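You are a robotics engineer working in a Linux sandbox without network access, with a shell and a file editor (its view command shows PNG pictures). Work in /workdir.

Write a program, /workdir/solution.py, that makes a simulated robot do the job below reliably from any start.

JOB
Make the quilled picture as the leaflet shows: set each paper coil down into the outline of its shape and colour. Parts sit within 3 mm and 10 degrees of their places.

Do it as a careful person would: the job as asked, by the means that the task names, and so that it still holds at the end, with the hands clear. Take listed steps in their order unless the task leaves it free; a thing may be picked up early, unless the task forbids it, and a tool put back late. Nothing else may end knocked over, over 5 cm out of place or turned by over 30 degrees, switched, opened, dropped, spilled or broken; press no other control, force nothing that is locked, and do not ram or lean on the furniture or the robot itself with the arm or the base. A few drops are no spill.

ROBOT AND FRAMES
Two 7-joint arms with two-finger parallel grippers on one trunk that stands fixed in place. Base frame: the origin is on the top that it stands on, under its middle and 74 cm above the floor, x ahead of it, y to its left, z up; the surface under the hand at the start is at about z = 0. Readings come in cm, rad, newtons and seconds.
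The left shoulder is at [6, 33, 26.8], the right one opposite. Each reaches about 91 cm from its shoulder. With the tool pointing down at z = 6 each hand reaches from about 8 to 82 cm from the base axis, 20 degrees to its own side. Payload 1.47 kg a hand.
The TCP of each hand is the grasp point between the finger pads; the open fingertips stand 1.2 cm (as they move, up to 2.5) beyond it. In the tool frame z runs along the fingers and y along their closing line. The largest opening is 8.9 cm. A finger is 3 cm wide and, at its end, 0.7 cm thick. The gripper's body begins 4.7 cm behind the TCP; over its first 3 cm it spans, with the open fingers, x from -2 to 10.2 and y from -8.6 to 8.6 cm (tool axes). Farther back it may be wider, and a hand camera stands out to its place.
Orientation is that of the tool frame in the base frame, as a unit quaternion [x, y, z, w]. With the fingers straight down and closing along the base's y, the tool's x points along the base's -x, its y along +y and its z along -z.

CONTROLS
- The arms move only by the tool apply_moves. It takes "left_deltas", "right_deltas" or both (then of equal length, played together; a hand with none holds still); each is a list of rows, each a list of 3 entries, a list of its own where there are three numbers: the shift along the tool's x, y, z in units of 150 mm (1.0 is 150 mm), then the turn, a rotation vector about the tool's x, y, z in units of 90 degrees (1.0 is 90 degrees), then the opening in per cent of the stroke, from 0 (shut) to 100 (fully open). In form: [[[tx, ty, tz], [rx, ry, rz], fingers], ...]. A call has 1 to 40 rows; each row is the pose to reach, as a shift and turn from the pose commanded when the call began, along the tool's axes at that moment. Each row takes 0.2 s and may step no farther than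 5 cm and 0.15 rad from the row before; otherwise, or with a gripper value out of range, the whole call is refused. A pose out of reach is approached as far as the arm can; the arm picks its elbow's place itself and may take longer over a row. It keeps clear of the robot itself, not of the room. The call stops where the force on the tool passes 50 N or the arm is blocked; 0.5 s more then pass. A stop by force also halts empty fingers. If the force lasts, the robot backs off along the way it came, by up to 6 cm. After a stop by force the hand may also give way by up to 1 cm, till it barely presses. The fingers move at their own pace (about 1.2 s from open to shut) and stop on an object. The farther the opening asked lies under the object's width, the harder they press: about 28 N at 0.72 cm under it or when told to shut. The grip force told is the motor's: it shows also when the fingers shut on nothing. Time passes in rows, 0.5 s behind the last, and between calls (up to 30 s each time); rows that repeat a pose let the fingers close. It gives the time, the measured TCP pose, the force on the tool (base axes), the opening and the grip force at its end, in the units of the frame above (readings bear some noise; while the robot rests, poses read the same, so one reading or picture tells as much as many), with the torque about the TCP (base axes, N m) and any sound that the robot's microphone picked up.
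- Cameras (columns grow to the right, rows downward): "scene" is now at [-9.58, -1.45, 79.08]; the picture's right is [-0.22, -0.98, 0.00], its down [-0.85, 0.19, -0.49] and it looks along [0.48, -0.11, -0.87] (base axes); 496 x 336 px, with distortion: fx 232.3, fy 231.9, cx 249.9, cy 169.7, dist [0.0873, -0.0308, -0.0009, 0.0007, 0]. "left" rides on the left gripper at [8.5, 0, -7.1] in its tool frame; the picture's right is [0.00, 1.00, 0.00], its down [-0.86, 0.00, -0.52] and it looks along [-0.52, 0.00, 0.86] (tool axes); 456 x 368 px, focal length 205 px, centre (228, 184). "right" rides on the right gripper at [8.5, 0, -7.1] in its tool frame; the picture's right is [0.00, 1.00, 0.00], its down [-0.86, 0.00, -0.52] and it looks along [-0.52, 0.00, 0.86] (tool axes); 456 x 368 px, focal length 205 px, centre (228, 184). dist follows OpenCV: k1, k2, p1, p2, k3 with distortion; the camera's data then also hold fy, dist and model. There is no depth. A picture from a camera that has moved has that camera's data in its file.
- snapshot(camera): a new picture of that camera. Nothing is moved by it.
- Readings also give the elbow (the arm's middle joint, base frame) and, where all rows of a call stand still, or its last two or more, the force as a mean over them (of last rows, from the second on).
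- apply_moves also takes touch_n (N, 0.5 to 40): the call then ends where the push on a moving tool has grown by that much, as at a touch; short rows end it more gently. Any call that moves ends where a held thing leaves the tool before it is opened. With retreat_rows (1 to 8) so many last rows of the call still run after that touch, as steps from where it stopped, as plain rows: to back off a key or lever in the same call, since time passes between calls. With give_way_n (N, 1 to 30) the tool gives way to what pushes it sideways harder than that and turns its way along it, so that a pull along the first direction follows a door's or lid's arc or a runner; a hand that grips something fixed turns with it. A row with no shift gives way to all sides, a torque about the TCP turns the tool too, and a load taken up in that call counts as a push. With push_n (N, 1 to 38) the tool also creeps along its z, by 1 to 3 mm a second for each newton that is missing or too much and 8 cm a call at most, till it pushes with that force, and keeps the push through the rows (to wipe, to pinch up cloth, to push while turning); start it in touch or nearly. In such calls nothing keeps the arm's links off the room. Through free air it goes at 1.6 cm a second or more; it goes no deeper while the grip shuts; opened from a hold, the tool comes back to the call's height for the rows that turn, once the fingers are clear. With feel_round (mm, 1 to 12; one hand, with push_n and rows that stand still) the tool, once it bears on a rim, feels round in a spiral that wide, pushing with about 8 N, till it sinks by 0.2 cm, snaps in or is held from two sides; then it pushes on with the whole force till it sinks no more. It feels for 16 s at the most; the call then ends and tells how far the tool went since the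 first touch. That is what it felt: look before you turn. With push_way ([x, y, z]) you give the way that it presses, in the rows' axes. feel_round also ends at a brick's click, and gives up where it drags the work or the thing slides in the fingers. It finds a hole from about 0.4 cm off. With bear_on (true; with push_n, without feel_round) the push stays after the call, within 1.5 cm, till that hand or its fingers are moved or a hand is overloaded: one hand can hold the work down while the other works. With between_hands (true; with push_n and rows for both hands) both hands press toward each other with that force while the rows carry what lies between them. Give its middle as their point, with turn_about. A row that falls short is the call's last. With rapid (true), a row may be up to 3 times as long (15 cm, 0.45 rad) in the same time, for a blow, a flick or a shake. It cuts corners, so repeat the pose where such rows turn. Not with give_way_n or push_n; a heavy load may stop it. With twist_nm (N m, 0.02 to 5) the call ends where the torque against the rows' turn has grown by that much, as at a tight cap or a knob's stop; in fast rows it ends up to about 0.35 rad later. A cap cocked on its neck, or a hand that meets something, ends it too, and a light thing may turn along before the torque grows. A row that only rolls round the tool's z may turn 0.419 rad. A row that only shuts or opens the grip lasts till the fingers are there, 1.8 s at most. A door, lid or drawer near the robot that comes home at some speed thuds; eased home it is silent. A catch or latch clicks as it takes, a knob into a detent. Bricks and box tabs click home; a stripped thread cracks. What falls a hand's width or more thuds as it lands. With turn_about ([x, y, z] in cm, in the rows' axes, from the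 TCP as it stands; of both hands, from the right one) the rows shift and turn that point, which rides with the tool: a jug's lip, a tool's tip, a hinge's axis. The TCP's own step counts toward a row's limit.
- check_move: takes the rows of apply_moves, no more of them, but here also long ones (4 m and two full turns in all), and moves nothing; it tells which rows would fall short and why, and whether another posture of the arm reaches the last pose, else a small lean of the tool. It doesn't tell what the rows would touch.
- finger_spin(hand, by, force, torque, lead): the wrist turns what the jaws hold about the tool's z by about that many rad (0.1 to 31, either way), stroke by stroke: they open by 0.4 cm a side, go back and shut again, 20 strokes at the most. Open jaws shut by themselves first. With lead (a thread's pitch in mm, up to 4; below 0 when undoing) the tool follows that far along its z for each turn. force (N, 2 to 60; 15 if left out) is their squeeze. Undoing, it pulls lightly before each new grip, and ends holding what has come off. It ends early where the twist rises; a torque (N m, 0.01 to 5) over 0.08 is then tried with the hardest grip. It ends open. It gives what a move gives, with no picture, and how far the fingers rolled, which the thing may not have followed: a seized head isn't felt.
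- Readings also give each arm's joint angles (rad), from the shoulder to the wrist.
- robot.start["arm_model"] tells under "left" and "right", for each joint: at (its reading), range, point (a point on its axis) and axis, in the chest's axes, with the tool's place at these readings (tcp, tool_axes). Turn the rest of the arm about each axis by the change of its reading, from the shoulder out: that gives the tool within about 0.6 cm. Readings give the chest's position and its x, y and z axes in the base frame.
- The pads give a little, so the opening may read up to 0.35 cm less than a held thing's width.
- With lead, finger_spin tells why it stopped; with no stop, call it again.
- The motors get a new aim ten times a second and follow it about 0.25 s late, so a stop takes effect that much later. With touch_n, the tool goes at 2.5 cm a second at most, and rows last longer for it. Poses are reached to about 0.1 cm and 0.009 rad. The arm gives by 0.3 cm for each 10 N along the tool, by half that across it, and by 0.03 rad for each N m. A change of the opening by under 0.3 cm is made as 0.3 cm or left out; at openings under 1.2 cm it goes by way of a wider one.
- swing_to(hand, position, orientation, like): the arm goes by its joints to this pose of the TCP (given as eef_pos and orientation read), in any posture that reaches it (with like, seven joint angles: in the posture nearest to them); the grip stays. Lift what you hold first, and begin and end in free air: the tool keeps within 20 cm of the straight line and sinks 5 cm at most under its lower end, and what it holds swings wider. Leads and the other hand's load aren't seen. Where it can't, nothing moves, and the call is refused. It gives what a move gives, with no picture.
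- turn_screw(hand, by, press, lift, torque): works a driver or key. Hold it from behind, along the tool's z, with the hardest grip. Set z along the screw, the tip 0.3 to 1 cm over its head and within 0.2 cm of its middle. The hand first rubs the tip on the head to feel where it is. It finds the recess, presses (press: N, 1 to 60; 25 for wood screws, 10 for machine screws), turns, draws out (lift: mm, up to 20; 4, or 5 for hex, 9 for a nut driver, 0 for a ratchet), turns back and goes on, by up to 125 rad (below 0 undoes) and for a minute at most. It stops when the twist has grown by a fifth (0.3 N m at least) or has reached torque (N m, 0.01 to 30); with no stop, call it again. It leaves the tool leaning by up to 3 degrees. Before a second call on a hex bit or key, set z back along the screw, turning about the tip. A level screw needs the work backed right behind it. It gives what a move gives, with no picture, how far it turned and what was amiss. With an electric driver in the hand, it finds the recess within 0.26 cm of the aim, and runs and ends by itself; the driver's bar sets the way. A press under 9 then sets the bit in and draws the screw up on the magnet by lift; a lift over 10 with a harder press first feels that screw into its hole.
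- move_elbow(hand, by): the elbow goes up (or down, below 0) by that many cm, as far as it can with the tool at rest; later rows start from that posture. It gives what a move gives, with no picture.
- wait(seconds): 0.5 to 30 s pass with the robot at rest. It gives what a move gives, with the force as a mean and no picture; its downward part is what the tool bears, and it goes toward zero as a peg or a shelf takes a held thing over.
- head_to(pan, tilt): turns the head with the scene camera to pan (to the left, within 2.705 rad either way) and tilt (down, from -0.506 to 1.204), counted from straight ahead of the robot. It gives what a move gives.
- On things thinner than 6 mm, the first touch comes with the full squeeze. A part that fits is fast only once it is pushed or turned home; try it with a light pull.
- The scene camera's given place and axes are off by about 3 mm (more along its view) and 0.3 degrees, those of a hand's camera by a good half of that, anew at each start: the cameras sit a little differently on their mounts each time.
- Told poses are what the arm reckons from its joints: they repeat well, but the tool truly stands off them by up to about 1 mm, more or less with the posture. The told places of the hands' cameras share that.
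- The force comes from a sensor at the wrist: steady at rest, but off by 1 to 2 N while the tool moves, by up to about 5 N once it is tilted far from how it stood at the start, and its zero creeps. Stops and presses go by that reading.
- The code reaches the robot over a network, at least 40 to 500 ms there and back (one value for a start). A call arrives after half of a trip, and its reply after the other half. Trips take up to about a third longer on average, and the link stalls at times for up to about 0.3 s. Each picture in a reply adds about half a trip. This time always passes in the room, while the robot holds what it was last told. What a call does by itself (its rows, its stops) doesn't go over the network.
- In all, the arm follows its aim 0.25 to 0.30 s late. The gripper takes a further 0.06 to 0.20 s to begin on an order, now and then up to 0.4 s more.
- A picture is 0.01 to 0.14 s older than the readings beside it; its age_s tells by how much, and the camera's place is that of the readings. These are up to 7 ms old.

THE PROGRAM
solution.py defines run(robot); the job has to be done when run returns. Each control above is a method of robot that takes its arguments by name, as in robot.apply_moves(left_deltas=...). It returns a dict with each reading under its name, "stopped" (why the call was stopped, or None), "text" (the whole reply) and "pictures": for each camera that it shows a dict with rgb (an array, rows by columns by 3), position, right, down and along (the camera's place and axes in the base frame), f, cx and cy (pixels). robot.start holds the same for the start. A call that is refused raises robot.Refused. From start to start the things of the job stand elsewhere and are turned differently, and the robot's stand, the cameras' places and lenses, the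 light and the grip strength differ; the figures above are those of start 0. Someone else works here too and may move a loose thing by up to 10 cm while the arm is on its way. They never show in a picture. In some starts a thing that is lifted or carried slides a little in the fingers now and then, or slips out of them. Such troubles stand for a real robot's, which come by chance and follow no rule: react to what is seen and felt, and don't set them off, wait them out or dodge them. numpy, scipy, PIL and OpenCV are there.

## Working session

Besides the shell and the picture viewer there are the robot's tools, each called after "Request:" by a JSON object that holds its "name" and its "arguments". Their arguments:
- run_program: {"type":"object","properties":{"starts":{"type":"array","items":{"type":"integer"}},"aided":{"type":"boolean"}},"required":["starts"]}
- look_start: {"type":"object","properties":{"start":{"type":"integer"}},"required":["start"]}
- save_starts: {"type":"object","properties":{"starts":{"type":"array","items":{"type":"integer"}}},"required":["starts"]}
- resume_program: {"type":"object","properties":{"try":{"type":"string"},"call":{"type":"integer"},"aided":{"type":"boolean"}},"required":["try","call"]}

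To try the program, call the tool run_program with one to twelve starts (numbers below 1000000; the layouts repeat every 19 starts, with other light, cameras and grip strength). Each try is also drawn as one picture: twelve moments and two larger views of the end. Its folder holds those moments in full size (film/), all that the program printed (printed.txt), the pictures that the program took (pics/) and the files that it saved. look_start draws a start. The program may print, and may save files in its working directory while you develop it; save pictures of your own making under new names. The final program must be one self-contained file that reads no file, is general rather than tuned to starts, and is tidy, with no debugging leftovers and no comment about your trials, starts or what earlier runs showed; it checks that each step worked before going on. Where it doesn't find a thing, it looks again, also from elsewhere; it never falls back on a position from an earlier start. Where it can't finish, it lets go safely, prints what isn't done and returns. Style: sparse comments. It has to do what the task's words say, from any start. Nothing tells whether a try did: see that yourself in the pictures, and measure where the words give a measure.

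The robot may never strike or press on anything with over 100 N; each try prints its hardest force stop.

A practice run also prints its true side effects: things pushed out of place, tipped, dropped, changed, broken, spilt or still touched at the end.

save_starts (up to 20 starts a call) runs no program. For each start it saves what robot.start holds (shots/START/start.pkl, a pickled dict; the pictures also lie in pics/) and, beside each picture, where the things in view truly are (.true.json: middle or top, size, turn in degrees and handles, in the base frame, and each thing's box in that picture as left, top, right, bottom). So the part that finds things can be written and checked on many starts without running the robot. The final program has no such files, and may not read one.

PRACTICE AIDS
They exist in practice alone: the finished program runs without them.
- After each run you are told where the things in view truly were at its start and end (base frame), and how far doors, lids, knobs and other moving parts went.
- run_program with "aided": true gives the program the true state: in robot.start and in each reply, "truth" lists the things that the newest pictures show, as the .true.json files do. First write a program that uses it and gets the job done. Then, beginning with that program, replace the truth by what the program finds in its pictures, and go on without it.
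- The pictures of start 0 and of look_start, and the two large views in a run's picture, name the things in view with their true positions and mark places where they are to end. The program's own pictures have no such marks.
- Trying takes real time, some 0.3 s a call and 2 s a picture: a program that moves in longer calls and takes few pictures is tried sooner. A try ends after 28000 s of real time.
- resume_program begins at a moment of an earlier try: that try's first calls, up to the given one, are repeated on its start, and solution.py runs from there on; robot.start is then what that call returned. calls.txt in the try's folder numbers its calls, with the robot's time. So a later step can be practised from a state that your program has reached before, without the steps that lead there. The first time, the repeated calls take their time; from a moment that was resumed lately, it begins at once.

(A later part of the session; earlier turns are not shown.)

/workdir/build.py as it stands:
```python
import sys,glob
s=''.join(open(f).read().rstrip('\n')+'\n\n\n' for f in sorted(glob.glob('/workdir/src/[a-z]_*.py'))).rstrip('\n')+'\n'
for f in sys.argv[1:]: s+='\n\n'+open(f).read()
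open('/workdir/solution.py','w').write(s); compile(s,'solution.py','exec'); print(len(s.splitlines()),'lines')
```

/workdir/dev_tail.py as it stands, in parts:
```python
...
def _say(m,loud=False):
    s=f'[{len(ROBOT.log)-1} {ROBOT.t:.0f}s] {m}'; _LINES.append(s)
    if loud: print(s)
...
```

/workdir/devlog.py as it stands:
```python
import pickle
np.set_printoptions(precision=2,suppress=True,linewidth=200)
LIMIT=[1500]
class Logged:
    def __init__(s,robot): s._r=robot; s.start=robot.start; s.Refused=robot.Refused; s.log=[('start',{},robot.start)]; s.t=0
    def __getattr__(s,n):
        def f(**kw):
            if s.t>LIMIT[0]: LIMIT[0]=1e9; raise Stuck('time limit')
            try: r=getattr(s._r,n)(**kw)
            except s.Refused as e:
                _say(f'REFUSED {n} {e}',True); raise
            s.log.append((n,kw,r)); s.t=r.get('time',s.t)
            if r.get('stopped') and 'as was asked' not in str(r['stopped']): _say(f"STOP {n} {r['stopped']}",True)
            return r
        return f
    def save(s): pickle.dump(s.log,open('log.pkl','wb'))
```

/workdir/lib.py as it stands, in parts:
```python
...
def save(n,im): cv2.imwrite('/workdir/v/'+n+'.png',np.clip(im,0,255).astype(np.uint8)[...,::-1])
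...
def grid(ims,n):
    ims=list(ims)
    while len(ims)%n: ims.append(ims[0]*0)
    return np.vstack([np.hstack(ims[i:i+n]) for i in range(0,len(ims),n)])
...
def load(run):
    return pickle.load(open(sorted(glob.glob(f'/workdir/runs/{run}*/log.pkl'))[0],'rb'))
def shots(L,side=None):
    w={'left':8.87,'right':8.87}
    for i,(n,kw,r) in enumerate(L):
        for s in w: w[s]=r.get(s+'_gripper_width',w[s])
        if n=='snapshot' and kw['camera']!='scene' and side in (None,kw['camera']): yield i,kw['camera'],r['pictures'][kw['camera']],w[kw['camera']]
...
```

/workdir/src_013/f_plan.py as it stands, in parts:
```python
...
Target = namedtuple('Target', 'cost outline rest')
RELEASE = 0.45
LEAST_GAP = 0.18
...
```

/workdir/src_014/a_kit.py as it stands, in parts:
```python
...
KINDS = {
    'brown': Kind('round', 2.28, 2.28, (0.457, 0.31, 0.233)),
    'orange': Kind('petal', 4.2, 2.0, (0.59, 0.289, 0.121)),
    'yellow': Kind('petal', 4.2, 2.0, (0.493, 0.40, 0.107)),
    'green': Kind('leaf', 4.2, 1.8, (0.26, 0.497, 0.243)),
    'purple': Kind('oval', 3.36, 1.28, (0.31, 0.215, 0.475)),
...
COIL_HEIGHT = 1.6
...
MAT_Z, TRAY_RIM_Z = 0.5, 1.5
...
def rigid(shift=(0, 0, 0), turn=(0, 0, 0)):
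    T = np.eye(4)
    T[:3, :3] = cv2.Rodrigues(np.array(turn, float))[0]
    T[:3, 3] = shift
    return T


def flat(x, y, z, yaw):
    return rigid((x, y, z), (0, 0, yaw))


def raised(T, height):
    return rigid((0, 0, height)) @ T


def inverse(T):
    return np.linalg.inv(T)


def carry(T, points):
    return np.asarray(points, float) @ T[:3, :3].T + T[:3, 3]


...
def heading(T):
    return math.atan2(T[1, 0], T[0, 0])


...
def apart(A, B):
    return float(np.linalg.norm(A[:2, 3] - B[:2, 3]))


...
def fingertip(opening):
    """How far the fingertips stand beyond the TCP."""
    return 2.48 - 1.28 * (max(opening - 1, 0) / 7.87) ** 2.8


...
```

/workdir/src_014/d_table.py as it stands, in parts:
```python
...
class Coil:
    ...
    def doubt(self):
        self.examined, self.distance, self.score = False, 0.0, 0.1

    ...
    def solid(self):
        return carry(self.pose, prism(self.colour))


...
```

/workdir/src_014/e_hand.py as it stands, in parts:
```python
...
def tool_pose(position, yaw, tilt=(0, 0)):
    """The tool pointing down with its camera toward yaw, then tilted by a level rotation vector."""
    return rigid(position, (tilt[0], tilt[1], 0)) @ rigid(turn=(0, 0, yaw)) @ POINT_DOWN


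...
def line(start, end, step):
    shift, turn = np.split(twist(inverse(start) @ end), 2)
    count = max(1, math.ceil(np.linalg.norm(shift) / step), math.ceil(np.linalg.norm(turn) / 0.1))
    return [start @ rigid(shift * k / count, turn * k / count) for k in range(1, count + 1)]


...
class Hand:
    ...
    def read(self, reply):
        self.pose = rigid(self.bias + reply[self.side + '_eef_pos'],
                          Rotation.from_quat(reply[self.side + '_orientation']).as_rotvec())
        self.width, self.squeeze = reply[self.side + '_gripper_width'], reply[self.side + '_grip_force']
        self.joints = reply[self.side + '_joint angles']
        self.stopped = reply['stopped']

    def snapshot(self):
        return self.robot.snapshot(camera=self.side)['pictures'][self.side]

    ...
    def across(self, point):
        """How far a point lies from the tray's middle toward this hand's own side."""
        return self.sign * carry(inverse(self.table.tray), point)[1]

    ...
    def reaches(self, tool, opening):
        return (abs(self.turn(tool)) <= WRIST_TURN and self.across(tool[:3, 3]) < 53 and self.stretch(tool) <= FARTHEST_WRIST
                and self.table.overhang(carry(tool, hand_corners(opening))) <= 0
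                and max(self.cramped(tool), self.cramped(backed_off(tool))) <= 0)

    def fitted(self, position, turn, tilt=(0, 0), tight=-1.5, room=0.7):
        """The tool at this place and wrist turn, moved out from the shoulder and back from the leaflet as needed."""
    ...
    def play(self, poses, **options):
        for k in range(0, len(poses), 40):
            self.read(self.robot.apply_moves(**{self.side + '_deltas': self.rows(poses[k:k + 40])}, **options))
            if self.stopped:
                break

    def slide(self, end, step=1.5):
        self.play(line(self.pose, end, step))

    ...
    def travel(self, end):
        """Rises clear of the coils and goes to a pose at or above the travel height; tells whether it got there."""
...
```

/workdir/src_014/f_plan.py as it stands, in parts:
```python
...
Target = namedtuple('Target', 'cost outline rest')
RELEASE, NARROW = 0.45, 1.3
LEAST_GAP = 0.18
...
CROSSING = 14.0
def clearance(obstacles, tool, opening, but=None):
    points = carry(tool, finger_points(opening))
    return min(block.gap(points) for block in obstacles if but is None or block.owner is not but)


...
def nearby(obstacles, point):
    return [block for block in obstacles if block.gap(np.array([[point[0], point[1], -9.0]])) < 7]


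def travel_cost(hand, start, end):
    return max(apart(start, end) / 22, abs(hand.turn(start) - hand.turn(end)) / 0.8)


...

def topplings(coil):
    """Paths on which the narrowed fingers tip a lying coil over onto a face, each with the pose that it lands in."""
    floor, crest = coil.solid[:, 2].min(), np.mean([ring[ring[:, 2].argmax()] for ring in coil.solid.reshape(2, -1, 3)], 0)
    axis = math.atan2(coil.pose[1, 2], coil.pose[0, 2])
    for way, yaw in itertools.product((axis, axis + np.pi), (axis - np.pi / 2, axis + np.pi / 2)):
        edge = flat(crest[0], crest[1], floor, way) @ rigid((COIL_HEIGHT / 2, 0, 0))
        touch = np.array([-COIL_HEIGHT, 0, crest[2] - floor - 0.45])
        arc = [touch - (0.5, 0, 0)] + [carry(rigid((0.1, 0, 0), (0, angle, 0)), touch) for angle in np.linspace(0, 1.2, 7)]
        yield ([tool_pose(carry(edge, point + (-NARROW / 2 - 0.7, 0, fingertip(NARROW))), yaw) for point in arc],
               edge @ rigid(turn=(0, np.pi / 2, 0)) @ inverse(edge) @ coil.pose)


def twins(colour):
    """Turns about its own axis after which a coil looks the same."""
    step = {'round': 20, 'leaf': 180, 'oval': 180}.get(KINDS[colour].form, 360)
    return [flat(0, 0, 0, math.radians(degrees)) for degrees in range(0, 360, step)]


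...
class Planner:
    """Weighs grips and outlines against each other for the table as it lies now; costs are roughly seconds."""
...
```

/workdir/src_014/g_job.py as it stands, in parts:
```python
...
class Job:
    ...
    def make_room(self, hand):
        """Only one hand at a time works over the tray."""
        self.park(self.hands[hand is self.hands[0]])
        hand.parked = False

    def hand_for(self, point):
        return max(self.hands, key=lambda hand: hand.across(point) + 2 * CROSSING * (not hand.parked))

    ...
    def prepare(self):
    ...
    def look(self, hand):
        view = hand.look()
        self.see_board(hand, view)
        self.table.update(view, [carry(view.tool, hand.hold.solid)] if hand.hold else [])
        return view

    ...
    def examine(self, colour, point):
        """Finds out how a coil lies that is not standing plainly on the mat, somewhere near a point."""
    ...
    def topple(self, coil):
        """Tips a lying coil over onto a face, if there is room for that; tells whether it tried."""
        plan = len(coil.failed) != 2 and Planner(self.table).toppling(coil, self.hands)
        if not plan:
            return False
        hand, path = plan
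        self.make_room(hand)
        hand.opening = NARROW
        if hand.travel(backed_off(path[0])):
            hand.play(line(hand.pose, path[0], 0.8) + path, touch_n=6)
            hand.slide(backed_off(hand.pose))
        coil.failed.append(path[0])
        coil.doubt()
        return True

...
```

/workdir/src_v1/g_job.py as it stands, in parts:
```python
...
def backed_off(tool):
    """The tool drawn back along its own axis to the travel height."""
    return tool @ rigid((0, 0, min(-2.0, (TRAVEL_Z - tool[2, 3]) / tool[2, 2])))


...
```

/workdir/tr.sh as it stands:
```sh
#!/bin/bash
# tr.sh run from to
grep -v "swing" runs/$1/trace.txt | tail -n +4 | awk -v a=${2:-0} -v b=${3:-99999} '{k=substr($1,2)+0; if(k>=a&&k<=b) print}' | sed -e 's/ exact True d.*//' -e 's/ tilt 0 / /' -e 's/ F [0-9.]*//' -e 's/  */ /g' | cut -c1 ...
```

```bash
cd /workdir; head -c 1500 exp3.py; echo; ls runs runs/014_start4; sed -n 285,300p runs/014_start4/calls.txt | cut -c1-160; sed -n 1,60p lib.py
```

```text
import re,pickle
def run(robot):
    job=Job(robot); job.find_board(); L,R=job.hands
    for h in job.hands: h.opening=2.8
    job.park(L); out=[]
    for b in (10,55,100):
        b=math.radians(b); way=np.array([math.cos(b),math.sin(b),0]); base=R.shoulder*(1,1,0)
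        R.travel(R.fitted(base+way*27+(0,0,13),0)); R.joints=[0,0,1,0,0,0,0]; R.straighten()
        for r in (9,10.2,11.5):
            row=[]
            for deg in (20,26,32,40):
                s=''
                for turn in (0,20,45,90,150,-45):
                    tool=tool_pose(base+way*r+(0,0,0.9),b+math.radians(turn),leaning(b,deg))@rigid((0,0,-2.4))
                    rows=R.rows(line(R.pose,backed_off(tool),6)[::3]+[backed_off(tool),tool])
                    t=robot.check_move(right_deltas=rows)['text']; out.append((b,r,deg,turn,t))
                    m=re.findall(r'short by ([0-9.]+)',t); s+=' ok ' if 'every row' in t else ('B' if 'body' in t else 'r')+f'{float(m[-1]):.1f}' if m else ' ?? '
                    s+=' '
                row.append(f'{deg}: {s}')
            print(round(math.degrees(b)),r,' | '.join(row))
    job.park(R); L.parked=False
    L.travel(L.fitted(np.array([30,-10,13.]),0)); L.joints=[0,0,1,0,0,0,0]; L.straighten()
    for b in (10,55,100):
        b=math.radians(b); way=np.array([math.cos(b),math.sin(b),0]); row=[]
        for r in (9,10.2):
          for deg in (0,15,30):
            s=''
            for turn in (0,90,-90):
                tool=tool_pose(base+way*r+(0,0,0.
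runs:
002_start0
003_start0
004_start0
005_start18
006_start2
007_start3
008_start3
008_start4
009_start3
011_start0
011_start1
011_start12
011_start16
011_start4
011_start6
012_start0
013_start1
013_start12
013_start4
013_start6
014_start1
014_start12
014_start4

runs/014_start4:
cal.pkl
calls.txt
film
film.png
log.pkl
pics
printed.txt
solution.py
trace.txt
285 480.0 s apply_moves
286 481.7 s apply_moves
287 484.2 s apply_moves
288 484.6 s snapshot
289 487.5 s apply_moves
290 487.8 s snapshot
291 490.8 s apply_moves
292 491.2 s snapshot
293 494.9 s apply_moves
294 498.7 s apply_moves
295 500.0 s apply_moves
296 502.4 s apply_moves
297 502.7 s snapshot
298 505.6 s apply_moves
299 505.9 s snapshot
300 508.9 s apply_moves
import pickle, json, glob, sys, os
for _f in sorted(glob.glob('/workdir/'+os.environ.get('SRC','src')+'/[a-z]_*.py')): exec(compile(open(_f).read(),_f,'exec'))
np.set_printoptions(precision=3,suppress=True,linewidth=160)
def save(n,im): cv2.imwrite('/workdir/v/'+n+'.png',np.clip(im,0,255).astype(np.uint8)[...,::-1])
def crop(view,centre,half=45,k=4,gain=170):
    c=np.round(centre).astype(int); im=cv2.copyMakeBorder(view.image,200,200,200,200,0)[c[1]-half+200:c[1]+half+200,c[0]-half+200:c[0]+half+200]
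    im=np.ascontiguousarray(np.clip(cv2.resize(np.clip(im,0,9)**0.75,None,fx=k,fy=k,interpolation=cv2.INTER_CUBIC)*gain,0,255).astype(np.uint8))
    def dots(px,col):
        for p in px: cv2.circle(im,tuple(np.round((p-c+half+0.5)*k-0.5).astype(int)),1,col,-1)
    return im,dots
def grid(ims,n):
    ims=list(ims)
    while len(ims)%n: ims.append(ims[0]*0)
    return np.vstack([np.hstack(ims[i:i+n]) for i in range(0,len(ims),n)])
def truth(s):
    T={}
    for c in ['scene','left','right']:
        for t in json.load(open(f'/workdir/shots/{s}/pics/000_{c}.true.json'))['things']: T[(t['name'],tuple(t['centre']))]=t
    return list(T.values())
def true_pose(t):
    c=t['name'].split()[0]; K=KINDS[c]
    return c,flat(*t['centre'],math.radians(t['yaw']))@rigid(((K.length-K.width)/2 if K.form in ('petal','wing') else 0,0,0))
def load(run):
    return pickle.load(open(sorted(glob.glob(f'/workdir/runs/{run}*/log.pkl'))[0],'rb'))
def shots(L,side=None):
    w={'left':8.87,'right':8.87}
    for i,(n,kw,r) in enumerate(L):
        for s in w: w[s]=r.get(s+'_gripper_width',w[s])
        if n=='snapshot' and kw['camera']!='scene' and side in (None,kw['camera']): yield i,kw['camera'],r['pictures'][kw['camera']],w[kw['camera']]
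class End(BaseException): pass
class Replay:
    class Refused(Exception): pass
    def __init__(s,L,stop=None): s.L=L; s.k=0; s.start=L[0][2]; s.stop=stop or len(L)-1
    def __getattr__(s,n):
        def f(**kw):
            if s.k>=s.stop: raise End('stop')
            if s.L[s.k+1][0]!=n: raise End(f'diverged at {s.k+1}: {n} vs {s.L[s.k+1][0]}')
            s.k+=1; return s.L[s.k][2]
        return f
def replay(run,stop=None):
    L=load(run); r=Replay(L,stop); j=Job(r)
    try: j.make_picture()
    except End as e: print('end:',e,r.k)
    except ZeroDivisionError: print('zero',r.k)
    return j,L
def view_at(j,L,i):
    side=L[i][1]['camera']; h=j.hands[side=='right']
    w=[r[side+'_gripper_width'] for n,k,r in L[:i+1] if side+'_gripper_width' in r][-1]
    return View(L[i][2]['pictures'][side],h.white,h.correction,w)
def show(v,name,coils=(),k=2):
    im=np.ascontiguousarray(np.clip(cv2.resize(np.clip(v.image,0,9)**0.75,None,fx=k,fy=k,interpolation=cv2.INTER_CUBIC)*120,0,255).astype(np.uint8))
    for c in coils:
        px=v.project(c.solid); cv2.polylines(im,[cv2.convexHull(np.round((px+.5)*k-.5).astype(np.int32))],True,(255,255,255),1)
    if name: save(name,im)
    return im
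def hovers():
    out=[]
    for r in pickle.load(open('/workdir/hover.pkl','rb')):
        v=View.__new__(View); v.__dict__.update(r['view']); v.raw=v.raw.astype(np.float32); v.image=v.raw/np.float32(v.white); out.append(dict(r,view=v))
    return out
```

```bash
cd /workdir; python3 - <<'E'
s=open('src/f_plan.py').read()
a=s.index('def topplings'); b=s.index('def twins')
s=s[:a]+'''def topplings(coil):
    """Paths on which the shut fingers bear on a lying coil and roll it onto a face, each with the pose it lands in."""
    floor, crest = coil.solid[:, 2].min(), np.mean([ring[ring[:, 2].argmax()] for ring in coil.solid.reshape(2, -1, 3)], 0)
    axis, height = math.atan2(coil.pose[1, 2], coil.pose[0, 2]), crest[2] - floor
    arc = [carry(rigid(turn=(0, angle, 0)), (-0.45, 0, height)) for angle in np.linspace(0, 1.25, 12)]
    arc.append(np.array([height + 0.4, 0, arc[-1][2]]))
    for way, yaw in itertools.product((axis, axis + np.pi), (axis - np.pi / 2, axis + np.pi / 2)):
        edge = flat(crest[0], crest[1], floor, way) @ rigid((COIL_HEIGHT / 2, 0, 0))
        yield ([tool_pose(carry(edge, point + (0.7, 0, fingertip(0))), yaw) for point in arc],
               edge @ rigid(turn=(0, np.pi / 2, 0)) @ inverse(edge) @ coil.pose)


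'''+s[b:]
s=s.replace("RELEASE, NARROW = 0.45, 1.3","RELEASE = 0.45").replace("NARROW","0.0")
open('src/f_plan.py','w').write(s)
s=open('src/g_job.py').read()
s=s.replace('''        hand.opening = NARROW
        if hand.travel(backed_off(path[0])):
            hand.play(line(hand.pose, path[0], 0.8) + path, touch_n=6)
            hand.slide(backed_off(hand.pose))
''','''        hand.opening = 0.0
        if hand.travel(backed_off(path[0])):
            near = raised(path[0], 0.5)
            hand.play(line(hand.pose, near, 1.2) + line(near, raised(path[0], -0.3), 0.1), touch_n=3)
            level = hand.pose[2, 3] - path[0][2, 3]
            if hand.stopped and level < 0.4:
                hand.play([raised(pose, level - 0.08) for pose in path], touch_n=12)
            hand.slide(backed_off(hand.pose))
''')
open('src/g_job.py','w').write(s)
E
cat > mkres.py <<'E'
# mkres.py RUN  -> res.py with the calibration of that run embedded
import sys,pickle,base64
c=open(f'/workdir/runs/{sys.argv[1]}/cal.pkl','rb').read()
d=pickle.loads(c); d={k:[x.tolist() for x in v] for k,v in d.items()}
open('/workdir/res.py','w').write(f'''_CAL={d!r}
def _restore(j):
    for h in j.hands: h.white,h.correction=map(np.array,_CAL[h.side]); h.opening=h.width; h.parked=abs(h.pose[1,3])>36 and h.pose[2,3]>13
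    j.table.board,j.table.tray=map(np.array,_CAL['table'])
''')
E
cat > exp5.py <<'E'
def _stand_paths(coil):
    """dev: tip a standing coil over its width"""
    K=KINDS[coil.colour]; arc=[carry(rigid(turn=(0,a,0)),(-0.4,0,COIL_HEIGHT)) for a in np.linspace(0,1.35,12)]+[np.array([COIL_HEIGHT+0.4,0,0.7])]
    for way,yaw in itertools.product((1,-1),(0,np.pi)):
        h=heading(coil.pose)
        edge=flat(*coil.pose[:2,3],MAT_Z,h+way*np.pi/2)@rigid((K.width/2,0,0))
        yield [tool_pose(carry(edge,p+(0.7,0,fingertip(0))),h+yaw) for p in arc], edge@rigid(turn=(0,np.pi/2,0))@inverse(edge)@coil.pose
def _lay(j,coil):
    P=Planner(j.table); blocks=[b for b in nearby(P.obstacles,coil.pose[:3,3]) if b.owner is not coil]; opts=[]
    for (path,landed),hand in itertools.product(_stand_paths(coil),j.hands):
        gap=min(clearance(blocks,t,0) for t in path)
        if gap>0.2 and hand.across(coil.pose[:3,3])>-CROSSING and all(hand.reaches(t,0) for t in (path[0],path[-1])): opts.append((3*hand.parked+travel_cost(hand,hand.pose,path[0]),hand,path))
    if not opts: return False
    _,hand,path=min(opts,key=lambda o:o[0]); j.make_room(hand); hand.opening=0; hand.travel(backed_off(path[0])); near=raised(path[0],0.5)
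    hand.play(line(hand.pose,near,1.2)+line(near,raised(path[0],-0.3),0.1),touch_n=3); lv=hand.pose[2,3]-path[0][2,3]
    hand.play([raised(p,lv-0.08) for p in path],touch_n=12); _say(f'LAY {coil.colour} level {lv:.2f} {hand.stopped}'); hand.slide(backed_off(hand.pose)); coil.doubt(); return True
def _exp(j):
    j.prepare(); done=set()
    for colour in ['green','yellow','red','purple','blue','pink','brown','orange','red','green']:
        cs=[c for c in j.table.coils if c.colour==colour and id(c) not in done and not c.examined]
        cs.sort(key=lambda c:min(np.linalg.norm(c.pose[:2,3]-(36,y)) for y in (-22,24)))
        for c in cs[:2]:
            h=j.hand_for(c.pose[:3,3]); j.make_room(h); h.opening=6; h.travel(h.fitted(np.r_[c.pose[:2,3],8.5],0)); j.look(h)
            if c in j.table.coils and _lay(j,c): break
        else: continue
        p=c.pose[:3,3]
        for k in range(4):
            j.examine(colour,p); c=min((x for x in j.table.coils if x.colour==colour),key=lambda x:apart(x.pose,rigid(p))); p=c.pose[:3,3]
            if not c.lying or k==3: break
            c.failed=[]
            if not j.topple(c): _say('NO ROOM'); break
Job.make_picture=_exp
E
python3 build.py devlog.py dev_tail.py exp5.py; grep -n "level" src/*.py | head -20
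```

```text
1934 lines
src/b_vision.py:138:    def fill(points, tint, level):
src/b_vision.py:139:        cv2.fillConvexPoly(image, np.round(points[:, :2] / 0.05 + size).astype(np.int32), [c * level for c in tint])
src/b_vision.py:140:    for inset, tint, level in ((0, FRAME, 1.1), (FRAME_WIDTH, CANVAS, 3.4)):
src/b_vision.py:142:        fill(box(-x, x, -y, y, 0, 0)[:4], tint, level)
src/b_vision.py:247:    """The pixels of points on level edges, and the directions square to those edges in the picture."""
src/b_vision.py:294:def level(board):
src/b_vision.py:301:    start = level(boards[0])
src/c_spot.py:5:    """The ways in which a coil can rest on a level surface at z = 0."""
src/e_hand.py:13:    """The tool pointing down with its camera toward yaw, then tilted by a level rotation vector."""
src/g_job.py:97:                self.table.board = level(board)
src/g_job.py:132:            table.board = level(board)
src/g_job.py:243:            level = hand.pose[2, 3] - path[0][2, 3]
src/g_job.py:244:            if hand.stopped and level < 0.4:
src/g_job.py:245:                hand.play([raised(pose, level - 0.08) for pose in path], touch_n=12)
src/g_job.py:308:            rest = level(board) @ target.rest
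```

```bash
cd /workdir; python3 - <<'E'
s=open('src/g_job.py').read()
s=s.replace("level = hand.pose[2, 3] - path[0][2, 3]","proud = hand.pose[2, 3] - path[0][2, 3]").replace("and level < 0.4","and proud < 0.4").replace("raised(pose, level - 0.08)","raised(pose, proud - 0.08)")
open('src/g_job.py','w').write(s)
E
python3 build.py devlog.py dev_tail.py exp5.py
```

```text
1934 lines
```

Request:
{"name": "run_program", "arguments": {"starts": [1], "aided": true}}

```text
start 1: the program ran to its end; ended at 220 s after 134 calls; force stops 0; side effects: none; picture: runs/015_start1/film.png
truly, at the start (base frame, cm): framed quilling board middle [35.4, 7.0, 1.6], turned -90.0 degrees; brown round coil middle [39.0, 40.9, 1.3], turned -94.0 degrees; orange petal coil middle [31.7, -26.8, 1.3], turned 113.0 degrees; yellow petal coil middle [49.4, 20.1, 1.3], turned 114.0 degrees; orange petal coil middle [45.8, 33.6, 1.3], turned 107.0 degrees; yellow petal coil middle [32.1, 26.6, 1.3], turned -96.0 degrees; orange petal coil middle [38.5, -19.7, 1.3], turned 89.0 degrees; yellow petal coil middle [38.5, -26.9, 1.3], turned -82.0 degrees; orange petal coil middle [45.4, -12.6, 1.3], turned 68.0 degrees; yellow petal coil middle [31.8, -12.4, 1.3], turned -88.0 degrees; green leaf coil middle [38.9, 26.5, 1.3], turned 78.0 degrees; green leaf coil middle [25.4, 33.8, 1.3], turned -71.0 degrees; purple oval coil middle [45.3, -19.8, 1.3], turned 68.0 degrees; blue wing coil middle [13.4, -23.6, 0.8], turned 24.0 degrees; blue wing coil middle [37.2, -14.4, 1.3], turned -60.0 degrees; pink wing coil middle [39.0, 33.7, 1.3], turned -104.0 degrees
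truly, at the end (base frame, cm): framed quilling board middle [35.4, 7.0, 1.6], turned -90.0 degrees; brown round coil middle [39.0, 40.9, 1.3], turned -94.0 degrees; orange petal coil middle [31.7, -26.8, 1.3], turned 113.0 degrees; yellow petal coil middle [49.4, 20.1, 1.3], turned 114.0 degrees; orange petal coil middle [45.8, 33.6, 1.3], turned 107.0 degrees; yellow petal coil middle [32.1, 26.6, 1.3], turned -95.0 degrees; orange petal coil middle [38.5, -19.7, 1.3], turned 89.0 degrees; yellow petal coil middle [38.5, -26.9, 1.3], turned -82.0 degrees; orange petal coil middle [45.4, -12.6, 1.3], turned 68.0 degrees; yellow petal coil middle [31.8, -12.4, 1.3], turned -88.0 degrees; green leaf coil middle [35.0, 32.2, 1.3], turned 97.0 degrees; green leaf coil middle [25.4, 33.8, 1.3], turned -71.0 degrees; purple oval coil middle [45.4, -19.7, 1.3], turned 68.0 degrees; blue wing coil middle [13.4, -23.6, 0.8], turned 24.0 degrees; blue wing coil middle [37.2, -14.4, 1.3], turned -60.0 degrees; pink wing coil middle [39.0, 33.7, 1.3], turned -104.0 degrees
Not done, these outlines are still empty: brown, orange, yellow, orange, yellow, orange, yellow, orange, yellow, green, green, purple, blue, blue, pink, pink, red, red, red
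{'EXAMINE': 7, '] swing': 3} sim 220s cpu 16s calls 135
```

```bash
cd /workdir; ./tr.sh 015_start1 | grep -v "examine EX"; python3 - <<'E'
from lib import *
L=load('015_start1')
for i,(n,kw,r) in enumerate(L):
    if kw.get('touch_n') in (3,12):
        s='left' if 'left_deltas' in kw else 'right'
        print(i,kw['touch_n'],r[s+'_eef_pos'],r[s+'_ft_force'],r[s+'_gripper_width'],r['stopped'])
E
```

```text
[38 60s] LAY yellow level -0.05 None
[45 68s] locate yellow [32.06 25.53 1.28] tilt 1 yaw -95 agree 0.85
[50 79s] LAY red level -0.04 None
[57 88s] locate red [32.18 33.78 1.34] tilt 1 yaw 4 agree 1.00
[63 104s] LAY purple level -0.02 None
[70 112s] locate purple [ 45.41 -19.88 1.31] tilt 1 yaw -112 agree 0.97
[75 125s] LAY blue level -0.06 None
[82 133s] locate blue [ 37.6 -15.02 1.29] tilt 1 yaw -60 agree 0.89
[87 145s] LAY pink level -0.06 None
[94 153s] locate pink [ 31.67 -19.35 1.28] tilt 1 yaw 110 agree 0.86
[100 166s] LAY brown level -0.06 None
[109 178s] locate brown [39.02 40.93 1.47] tilt 75 yaw 95 agree 0.52
[109 178s] NO ROOM
[115 192s] LAY orange level -0.25 None
[122 200s] locate orange NONE
[0] elbow (np.float64(55.00021904879569), 0)
37 3 [30.77, 25.54, 4.54] [0.0, 0.2, 0.2] 0.0 stopped in row 11 (left hand): the force on the tool changed by as much as was asked; the commanded pose now lies on the row's line, as far along as the tool got
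38 12 [28.32, 25.82, 3.51] [0.1, 0.2, -0.2] 0.0 None
49 3 [32.18, 32.66, 4.56] [-0.2, 0.0, 0.2] 0.0 stopped in row 11 (left hand): the force on the tool changed by as much as was asked; the commanded pose now lies on the row's line, as far along as the tool got
50 12 [32.15, 30.24, 3.56] [0.0, 0.5, -0.1] 0.0 None
62 3 [44.49, -19.48, 4.55] [0.1, -0.2, 0.4] 0.0 stopped in row 11 (right hand): the force on the tool changed by as much as was asked; the commanded pose now lies on the row's line, as far along as the tool got
63 12 [42.22, -18.48, 3.52] [0.1, 0.1, -0.3] 0.0 None
74 3 [36.32, -15.61, 4.54] [0.0, -0.1, 0.4] 0.0 stopped in row 11 (right hand): the force on the tool changed by as much as was asked; the commanded pose now lies on the row's line, as far along as the tool got
75 12 [34.31, -16.75, 3.56] [0.1, 0.1, -0.2] 0.0 None
86 3 [30.57, -19.66, 4.54] [-0.1, -0.2, 0.2] 0.0 stopped in row 11 (right hand): the force on the tool changed by as much as was asked; the commanded pose now lies on the row's line, as far along as the tool got
87 12 [28.33, -20.56, 3.53] [0.1, -0.1, 0.0] 0.0 None
99 3 [39.13, 39.43, 4.54] [0.2, 0.4, 0.2] 0.0 stopped in row 11 (left hand): the force on the tool changed by as much as was asked; the commanded pose now lies on the row's line, as far along as the tool got
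100 12 [38.9, 37.07, 3.58] [0.0, 0.5, 0.0] 0.0 None
114 3 [39.72, -21.65, 4.34] [0.1, -0.2, 0.0] 0.0 None
115 12 [42.02, -22.48, 3.32] [0.1, 0.0, 0.1] 0.0 None
```

```bash
cd /workdir; cat > exp6.py <<'E'
def _lay(j,coil,mode,d,deep):
    K=KINDS[coil.colour]; P=Planner(j.table); blocks=[b for b in nearby(P.obstacles,coil.pose[:3,3]) if b.owner is not coil]; opts=[]; h=heading(coil.pose); H=COIL_HEIGHT; r=math.hypot(d,H)
    for way,yaw,hand in itertools.product((1,-1),(0,np.pi),j.hands):
        edge=flat(*coil.pose[:2,3],MAT_Z,h+way*np.pi/2)@rigid((K.width/2,0,0))
        pts=[(x,0,H if x<0 or mode=='push' else max(0.6,min(H,math.sqrt(max(0,r*r-x*x))))) for x in np.arange(-d,2.05,0.25)]
        path=[tool_pose(carry(edge,np.add(p,(0.7,0,fingertip(0)))),h+yaw) for p in pts]
        gap=min(clearance(blocks,t,0) for t in path)
        if gap>0.2 and hand.across(coil.pose[:3,3])>-CROSSING and all(hand.reaches(t,0) for t in (path[0],path[-1])): opts.append((3*hand.parked+travel_cost(hand,hand.pose,path[0]),hand,path))
    if not opts: return False
    _,hand,path=min(opts,key=lambda o:o[0]); j.make_room(hand); hand.opening=0; hand.travel(backed_off(path[0])); near=raised(path[0],0.5)
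    hand.play(line(hand.pose,near,1.2)+line(near,raised(path[0],-0.3),0.1),touch_n=3); lv=hand.pose[2,3]-path[0][2,3]; hand.snapshot()
    _say(f'LAY {coil.colour} {mode} level {lv:.2f} {hand.stopped}')
    if mode=='push':
        hand.play([hand.pose]*4+line(hand.pose,raised(path[-1],lv),0.1),push_n=deep); hand.snapshot()
    else:
        cmd=hand.pose
        for p in path:
            hand.pose=cmd; cmd=raised(p,lv-deep); hand.play([cmd]); R=ROBOT.log[-1][2]
            _say(f"  {carry(inverse(path[0]),hand.pose[:3,3])} F {path[0][:3,:3].T@R[hand.side+'_ft_force']}"); hand.snapshot()
    hand.slide(backed_off(hand.pose)); hand.opening=6; hand.play([hand.pose]); hand.snapshot(); return True
def _exp(j):
    j.prepare()
    for colour,mode,d,deep in [('yellow','step',0.5,0.2),('red','push',0.5,4),('green','push',0.6,2),('purple','step',0.3,0.12)]:
        cs=[c for c in j.table.coils if c.colour==colour]
        cs.sort(key=lambda c:min(np.linalg.norm(c.pose[:2,3]-(36,y)) for y in (-22,24)))
        for c in cs[:2]:
            h=j.hand_for(c.pose[:3,3]); j.make_room(h); h.opening=6; h.travel(h.fitted(np.r_[c.pose[:2,3],8.5],0)); j.look(h)
            if c in j.table.coils and _lay(j,c,mode,d,deep): break
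Job.make_picture=_exp
E
python3 build.py devlog.py dev_tail.py exp6.py
```

```text
1931 lines
```

Request:
{"name": "run_program", "arguments": {"starts": [1], "aided": true}}

```text
start 1: the program ran to its end; ended at 128 s after 109 calls; force stops 0; side effects: none; picture: runs/016_start1/film.png
truly, at the start (base frame, cm): framed quilling board middle [35.4, 7.0, 1.6], turned -90.0 degrees; brown round coil middle [39.0, 40.9, 1.3], turned -94.0 degrees; orange petal coil middle [31.7, -26.8, 1.3], turned 113.0 degrees; yellow petal coil middle [49.4, 20.1, 1.3], turned 114.0 degrees; orange petal coil middle [45.8, 33.6, 1.3], turned 107.0 degrees; yellow petal coil middle [32.1, 26.6, 1.3], turned -96.0 degrees; orange petal coil middle [38.5, -19.7, 1.3], turned 89.0 degrees; yellow petal coil middle [38.5, -26.9, 1.3], turned -82.0 degrees; orange petal coil middle [45.4, -12.6, 1.3], turned 68.0 degrees; yellow petal coil middle [31.8, -12.4, 1.3], turned -88.0 degrees; green leaf coil middle [38.9, 26.5, 1.3], turned 78.0 degrees; green leaf coil middle [25.4, 33.8, 1.3], turned -71.0 degrees; purple oval coil middle [45.3, -19.8, 1.3], turned 68.0 degrees; blue wing coil middle [13.4, -23.6, 0.8], turned 24.0 degrees; blue wing coil middle [37.2, -14.4, 1.3], turned -60.0 degrees; pink wing coil middle [39.0, 33.7, 1.3], turned -104.0 degrees
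truly, at the end (base frame, cm): framed quilling board middle [35.4, 7.0, 1.6], turned -90.0 degrees; brown round coil middle [39.0, 40.9, 1.3], turned -94.0 degrees; orange petal coil middle [31.7, -26.8, 1.3], turned 113.0 degrees; yellow petal coil middle [49.4, 20.1, 1.3], turned 114.0 degrees; orange petal coil middle [45.8, 33.6, 1.3], turned 107.0 degrees; yellow petal coil middle [32.2, 26.5, 1.3], turned -93.0 degrees; orange petal coil middle [38.5, -19.7, 1.3], turned 89.0 degrees; yellow petal coil middle [38.5, -26.9, 1.3], turned -82.0 degrees; orange petal coil middle [45.4, -12.6, 1.3], turned 68.0 degrees; yellow petal coil middle [31.8, -12.4, 1.3], turned -88.0 degrees; green leaf coil middle [39.0, 26.5, 1.3], turned 78.0 degrees; green leaf coil middle [25.4, 33.8, 1.3], turned -71.0 degrees; purple oval coil middle [45.4, -19.8, 1.3], turned 68.0 degrees; blue wing coil middle [13.4, -23.6, 0.8], turned 24.0 degrees; blue wing coil middle [37.2, -14.4, 1.3], turned -60.0 degrees; pink wing coil middle [39.0, 33.7, 1.3], turned -104.0 degrees
Not done, these outlines are still empty: brown, orange, yellow, orange, yellow, orange, yellow, orange, yellow, green, green, purple, blue, blue, pink, pink, red, red, red
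{'] swing': 2} sim 128s cpu 6s calls 110
```

```bash
cd /workdir; ./tr.sh 016_start1 ; grep "^\[.*\]   \[" runs/016_start1/trace.txt | head -30;  python3 - <<'E'
from lib import *
L=load('016_start1')
ims=[]
S=[(i,s,p) for i,s,p,w in shots(L) if i>36]
for i,s,p in S[:14]:
    ims.append(cv2.resize(p['rgb'][120:260,158:298],None,fx=2,fy=2,interpolation=cv2.INTER_CUBIC))
save('a',grid(ims,5))
E
```

```text
[34 54s] LAY yellow step level -0.07 stopped in row 11 (left hand): the force on the tool changed by as much as was asked; the commanded pose now lies
[35 55s] [ 0.02 -0.05 0.07][-2.04 1.8 -5.9 ]
[37 56s] [0.03 0.1 0.06][-0.11 -0.09 -5.3 ]
[39 56s] [0.03 0.45 0.1 ][-0.6 1.06 -4.5 ]
[41 58s] [0.03 0.72 0.15][-0.27 1.33 -4. ]
[43 58s] [0.08 1.03 0.27][ 0.18 -0.22 0.2 ]
[45 59s] [0.03 1.23 0.38][-0.32 -0.17 0.3 ]
[47 60s] [0.08 1.51 0.49][-0.1 0.01 0.2 ]
[49 61s] [0.04 1.76 0.75][0. 0. 0.2]
[51 62s] [0.05 1.99 1.1 ][ 0.02 0.2 -0.1 ]
[53 63s] [0.02 2.24 1.22][-0.19 0.12 0.1 ]
[55 64s] [0.02 2.53 1.23][-0.3 0.03 0.1 ]
[64 74s] LAY red push level -0.06 stopped in row 11 (left hand): the force on the tool changed by as much as was asked; the commanded pose now lies on
[74 92s] LAY green push level -0.02 stopped in row 11 (left hand): the force on the tool changed by as much as was asked; the commanded pose now lies 
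[85 112s] LAY purple step level -0.05 stopped in row 11 (right hand): the force on the tool changed by as much as was asked; the commanded pose now li
[86 113s] [0.01 0. 0.05][ 0.06 -0.13 -2.4 ]
[88 114s] [ 0.01 -0.22 0.08][-0.07 -0.19 -2.3 ]
[90 115s] [ 0.01 -0.48 0.14][ 0.33 -0.24 -1.4 ]
[92 116s] [-0.03 -0.77 0.2 ][0.04 0.09 0.4 ]
[94 117s] [-0.03 -1. 0.32][-0.06 0.13 0.1 ]
[96 118s] [-0.02 -1.22 0.43][-0.06 0.13 0.2 ]
[98 119s] [ 0.04 -1.49 0.65][-0.06 0.13 0. ]
[100 120s] [ 0.04 -1.77 1.01][-0.15 0.17 0.1 ]
[102 121s] [ 0. -2.02 1.14][-0.06 0.13 0.1 ]
[104 122s] [-0. -2.24 1.17][0.07 0.19 0.2 ]
[0] elbow (np.float64(54.98620864174306), 0)
[35 55s]   [ 0.02 -0.05  0.07] F [-2.04  1.8  -5.9 ]
[37 56s]   [0.03 0.1  0.06] F [-0.11 -0.09 -5.3 ]
[39 56s]   [0.03 0.45 0.1 ] F [-0.6   1.06 -4.5 ]
[41 58s]   [0.03 0.72 0.15] F [-0.27  1.33 -4.  ]
[43 58s]   [0.08 1.03 0.27] F [ 0.18 -0.22  0.2 ]
[45 59s]   [0.03 1.23 0.38] F [-0.32 -0.17  0.3 ]
[47 60s]   [0.08 1.51 0.49] F [-0.1   0.01  0.2 ]
[49 61s]   [0.04 1.76 0.75] F [0.  0.  0.2]
[51 62s]   [0.05 1.99 1.1 ] F [ 0.02  0.2  -0.1 ]
[53 63s]   [0.02 2.24 1.22] F [-0.19  0.12  0.1 ]
[55 64s]   [0.02 2.53 1.23] F [-0.3   0.03  0.1 ]
[86 113s]   [0.01 0.   0.05] F [ 0.06 -0.13 -2.4 ]
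[88 114s]   [ 0.01 -0.22  0.08] F [-0.07 -0.19 -2.3 ]
[90 115s]   [ 0.01 -0.48  0.14] F [ 0.33 -0.24 -1.4 ]
[92 116s]   [-0.03 -0.77  0.2 ] F [0.04 0.09 0.4 ]
[94 117s]   [-0.03 -1.    0.32] F [-0.06  0.13  0.1 ]
[96 118s]   [-0.02 -1.22  0.43] F [-0.06  0.13  0.2 ]
[98 119s]   [ 0.04 -1.49  0.65] F [-0.06  0.13  0.  ]
[100 120s]   [ 0.04 -1.77  1.01] F [-0.15  0.17  0.1 ]
[102 121s]   [ 0.   -2.02  1.14] F [-0.06  0.13  0.1 ]
[104 122s]   [-0.   -2.24  1.17] F [0.07 0.19 0.2 ]
```

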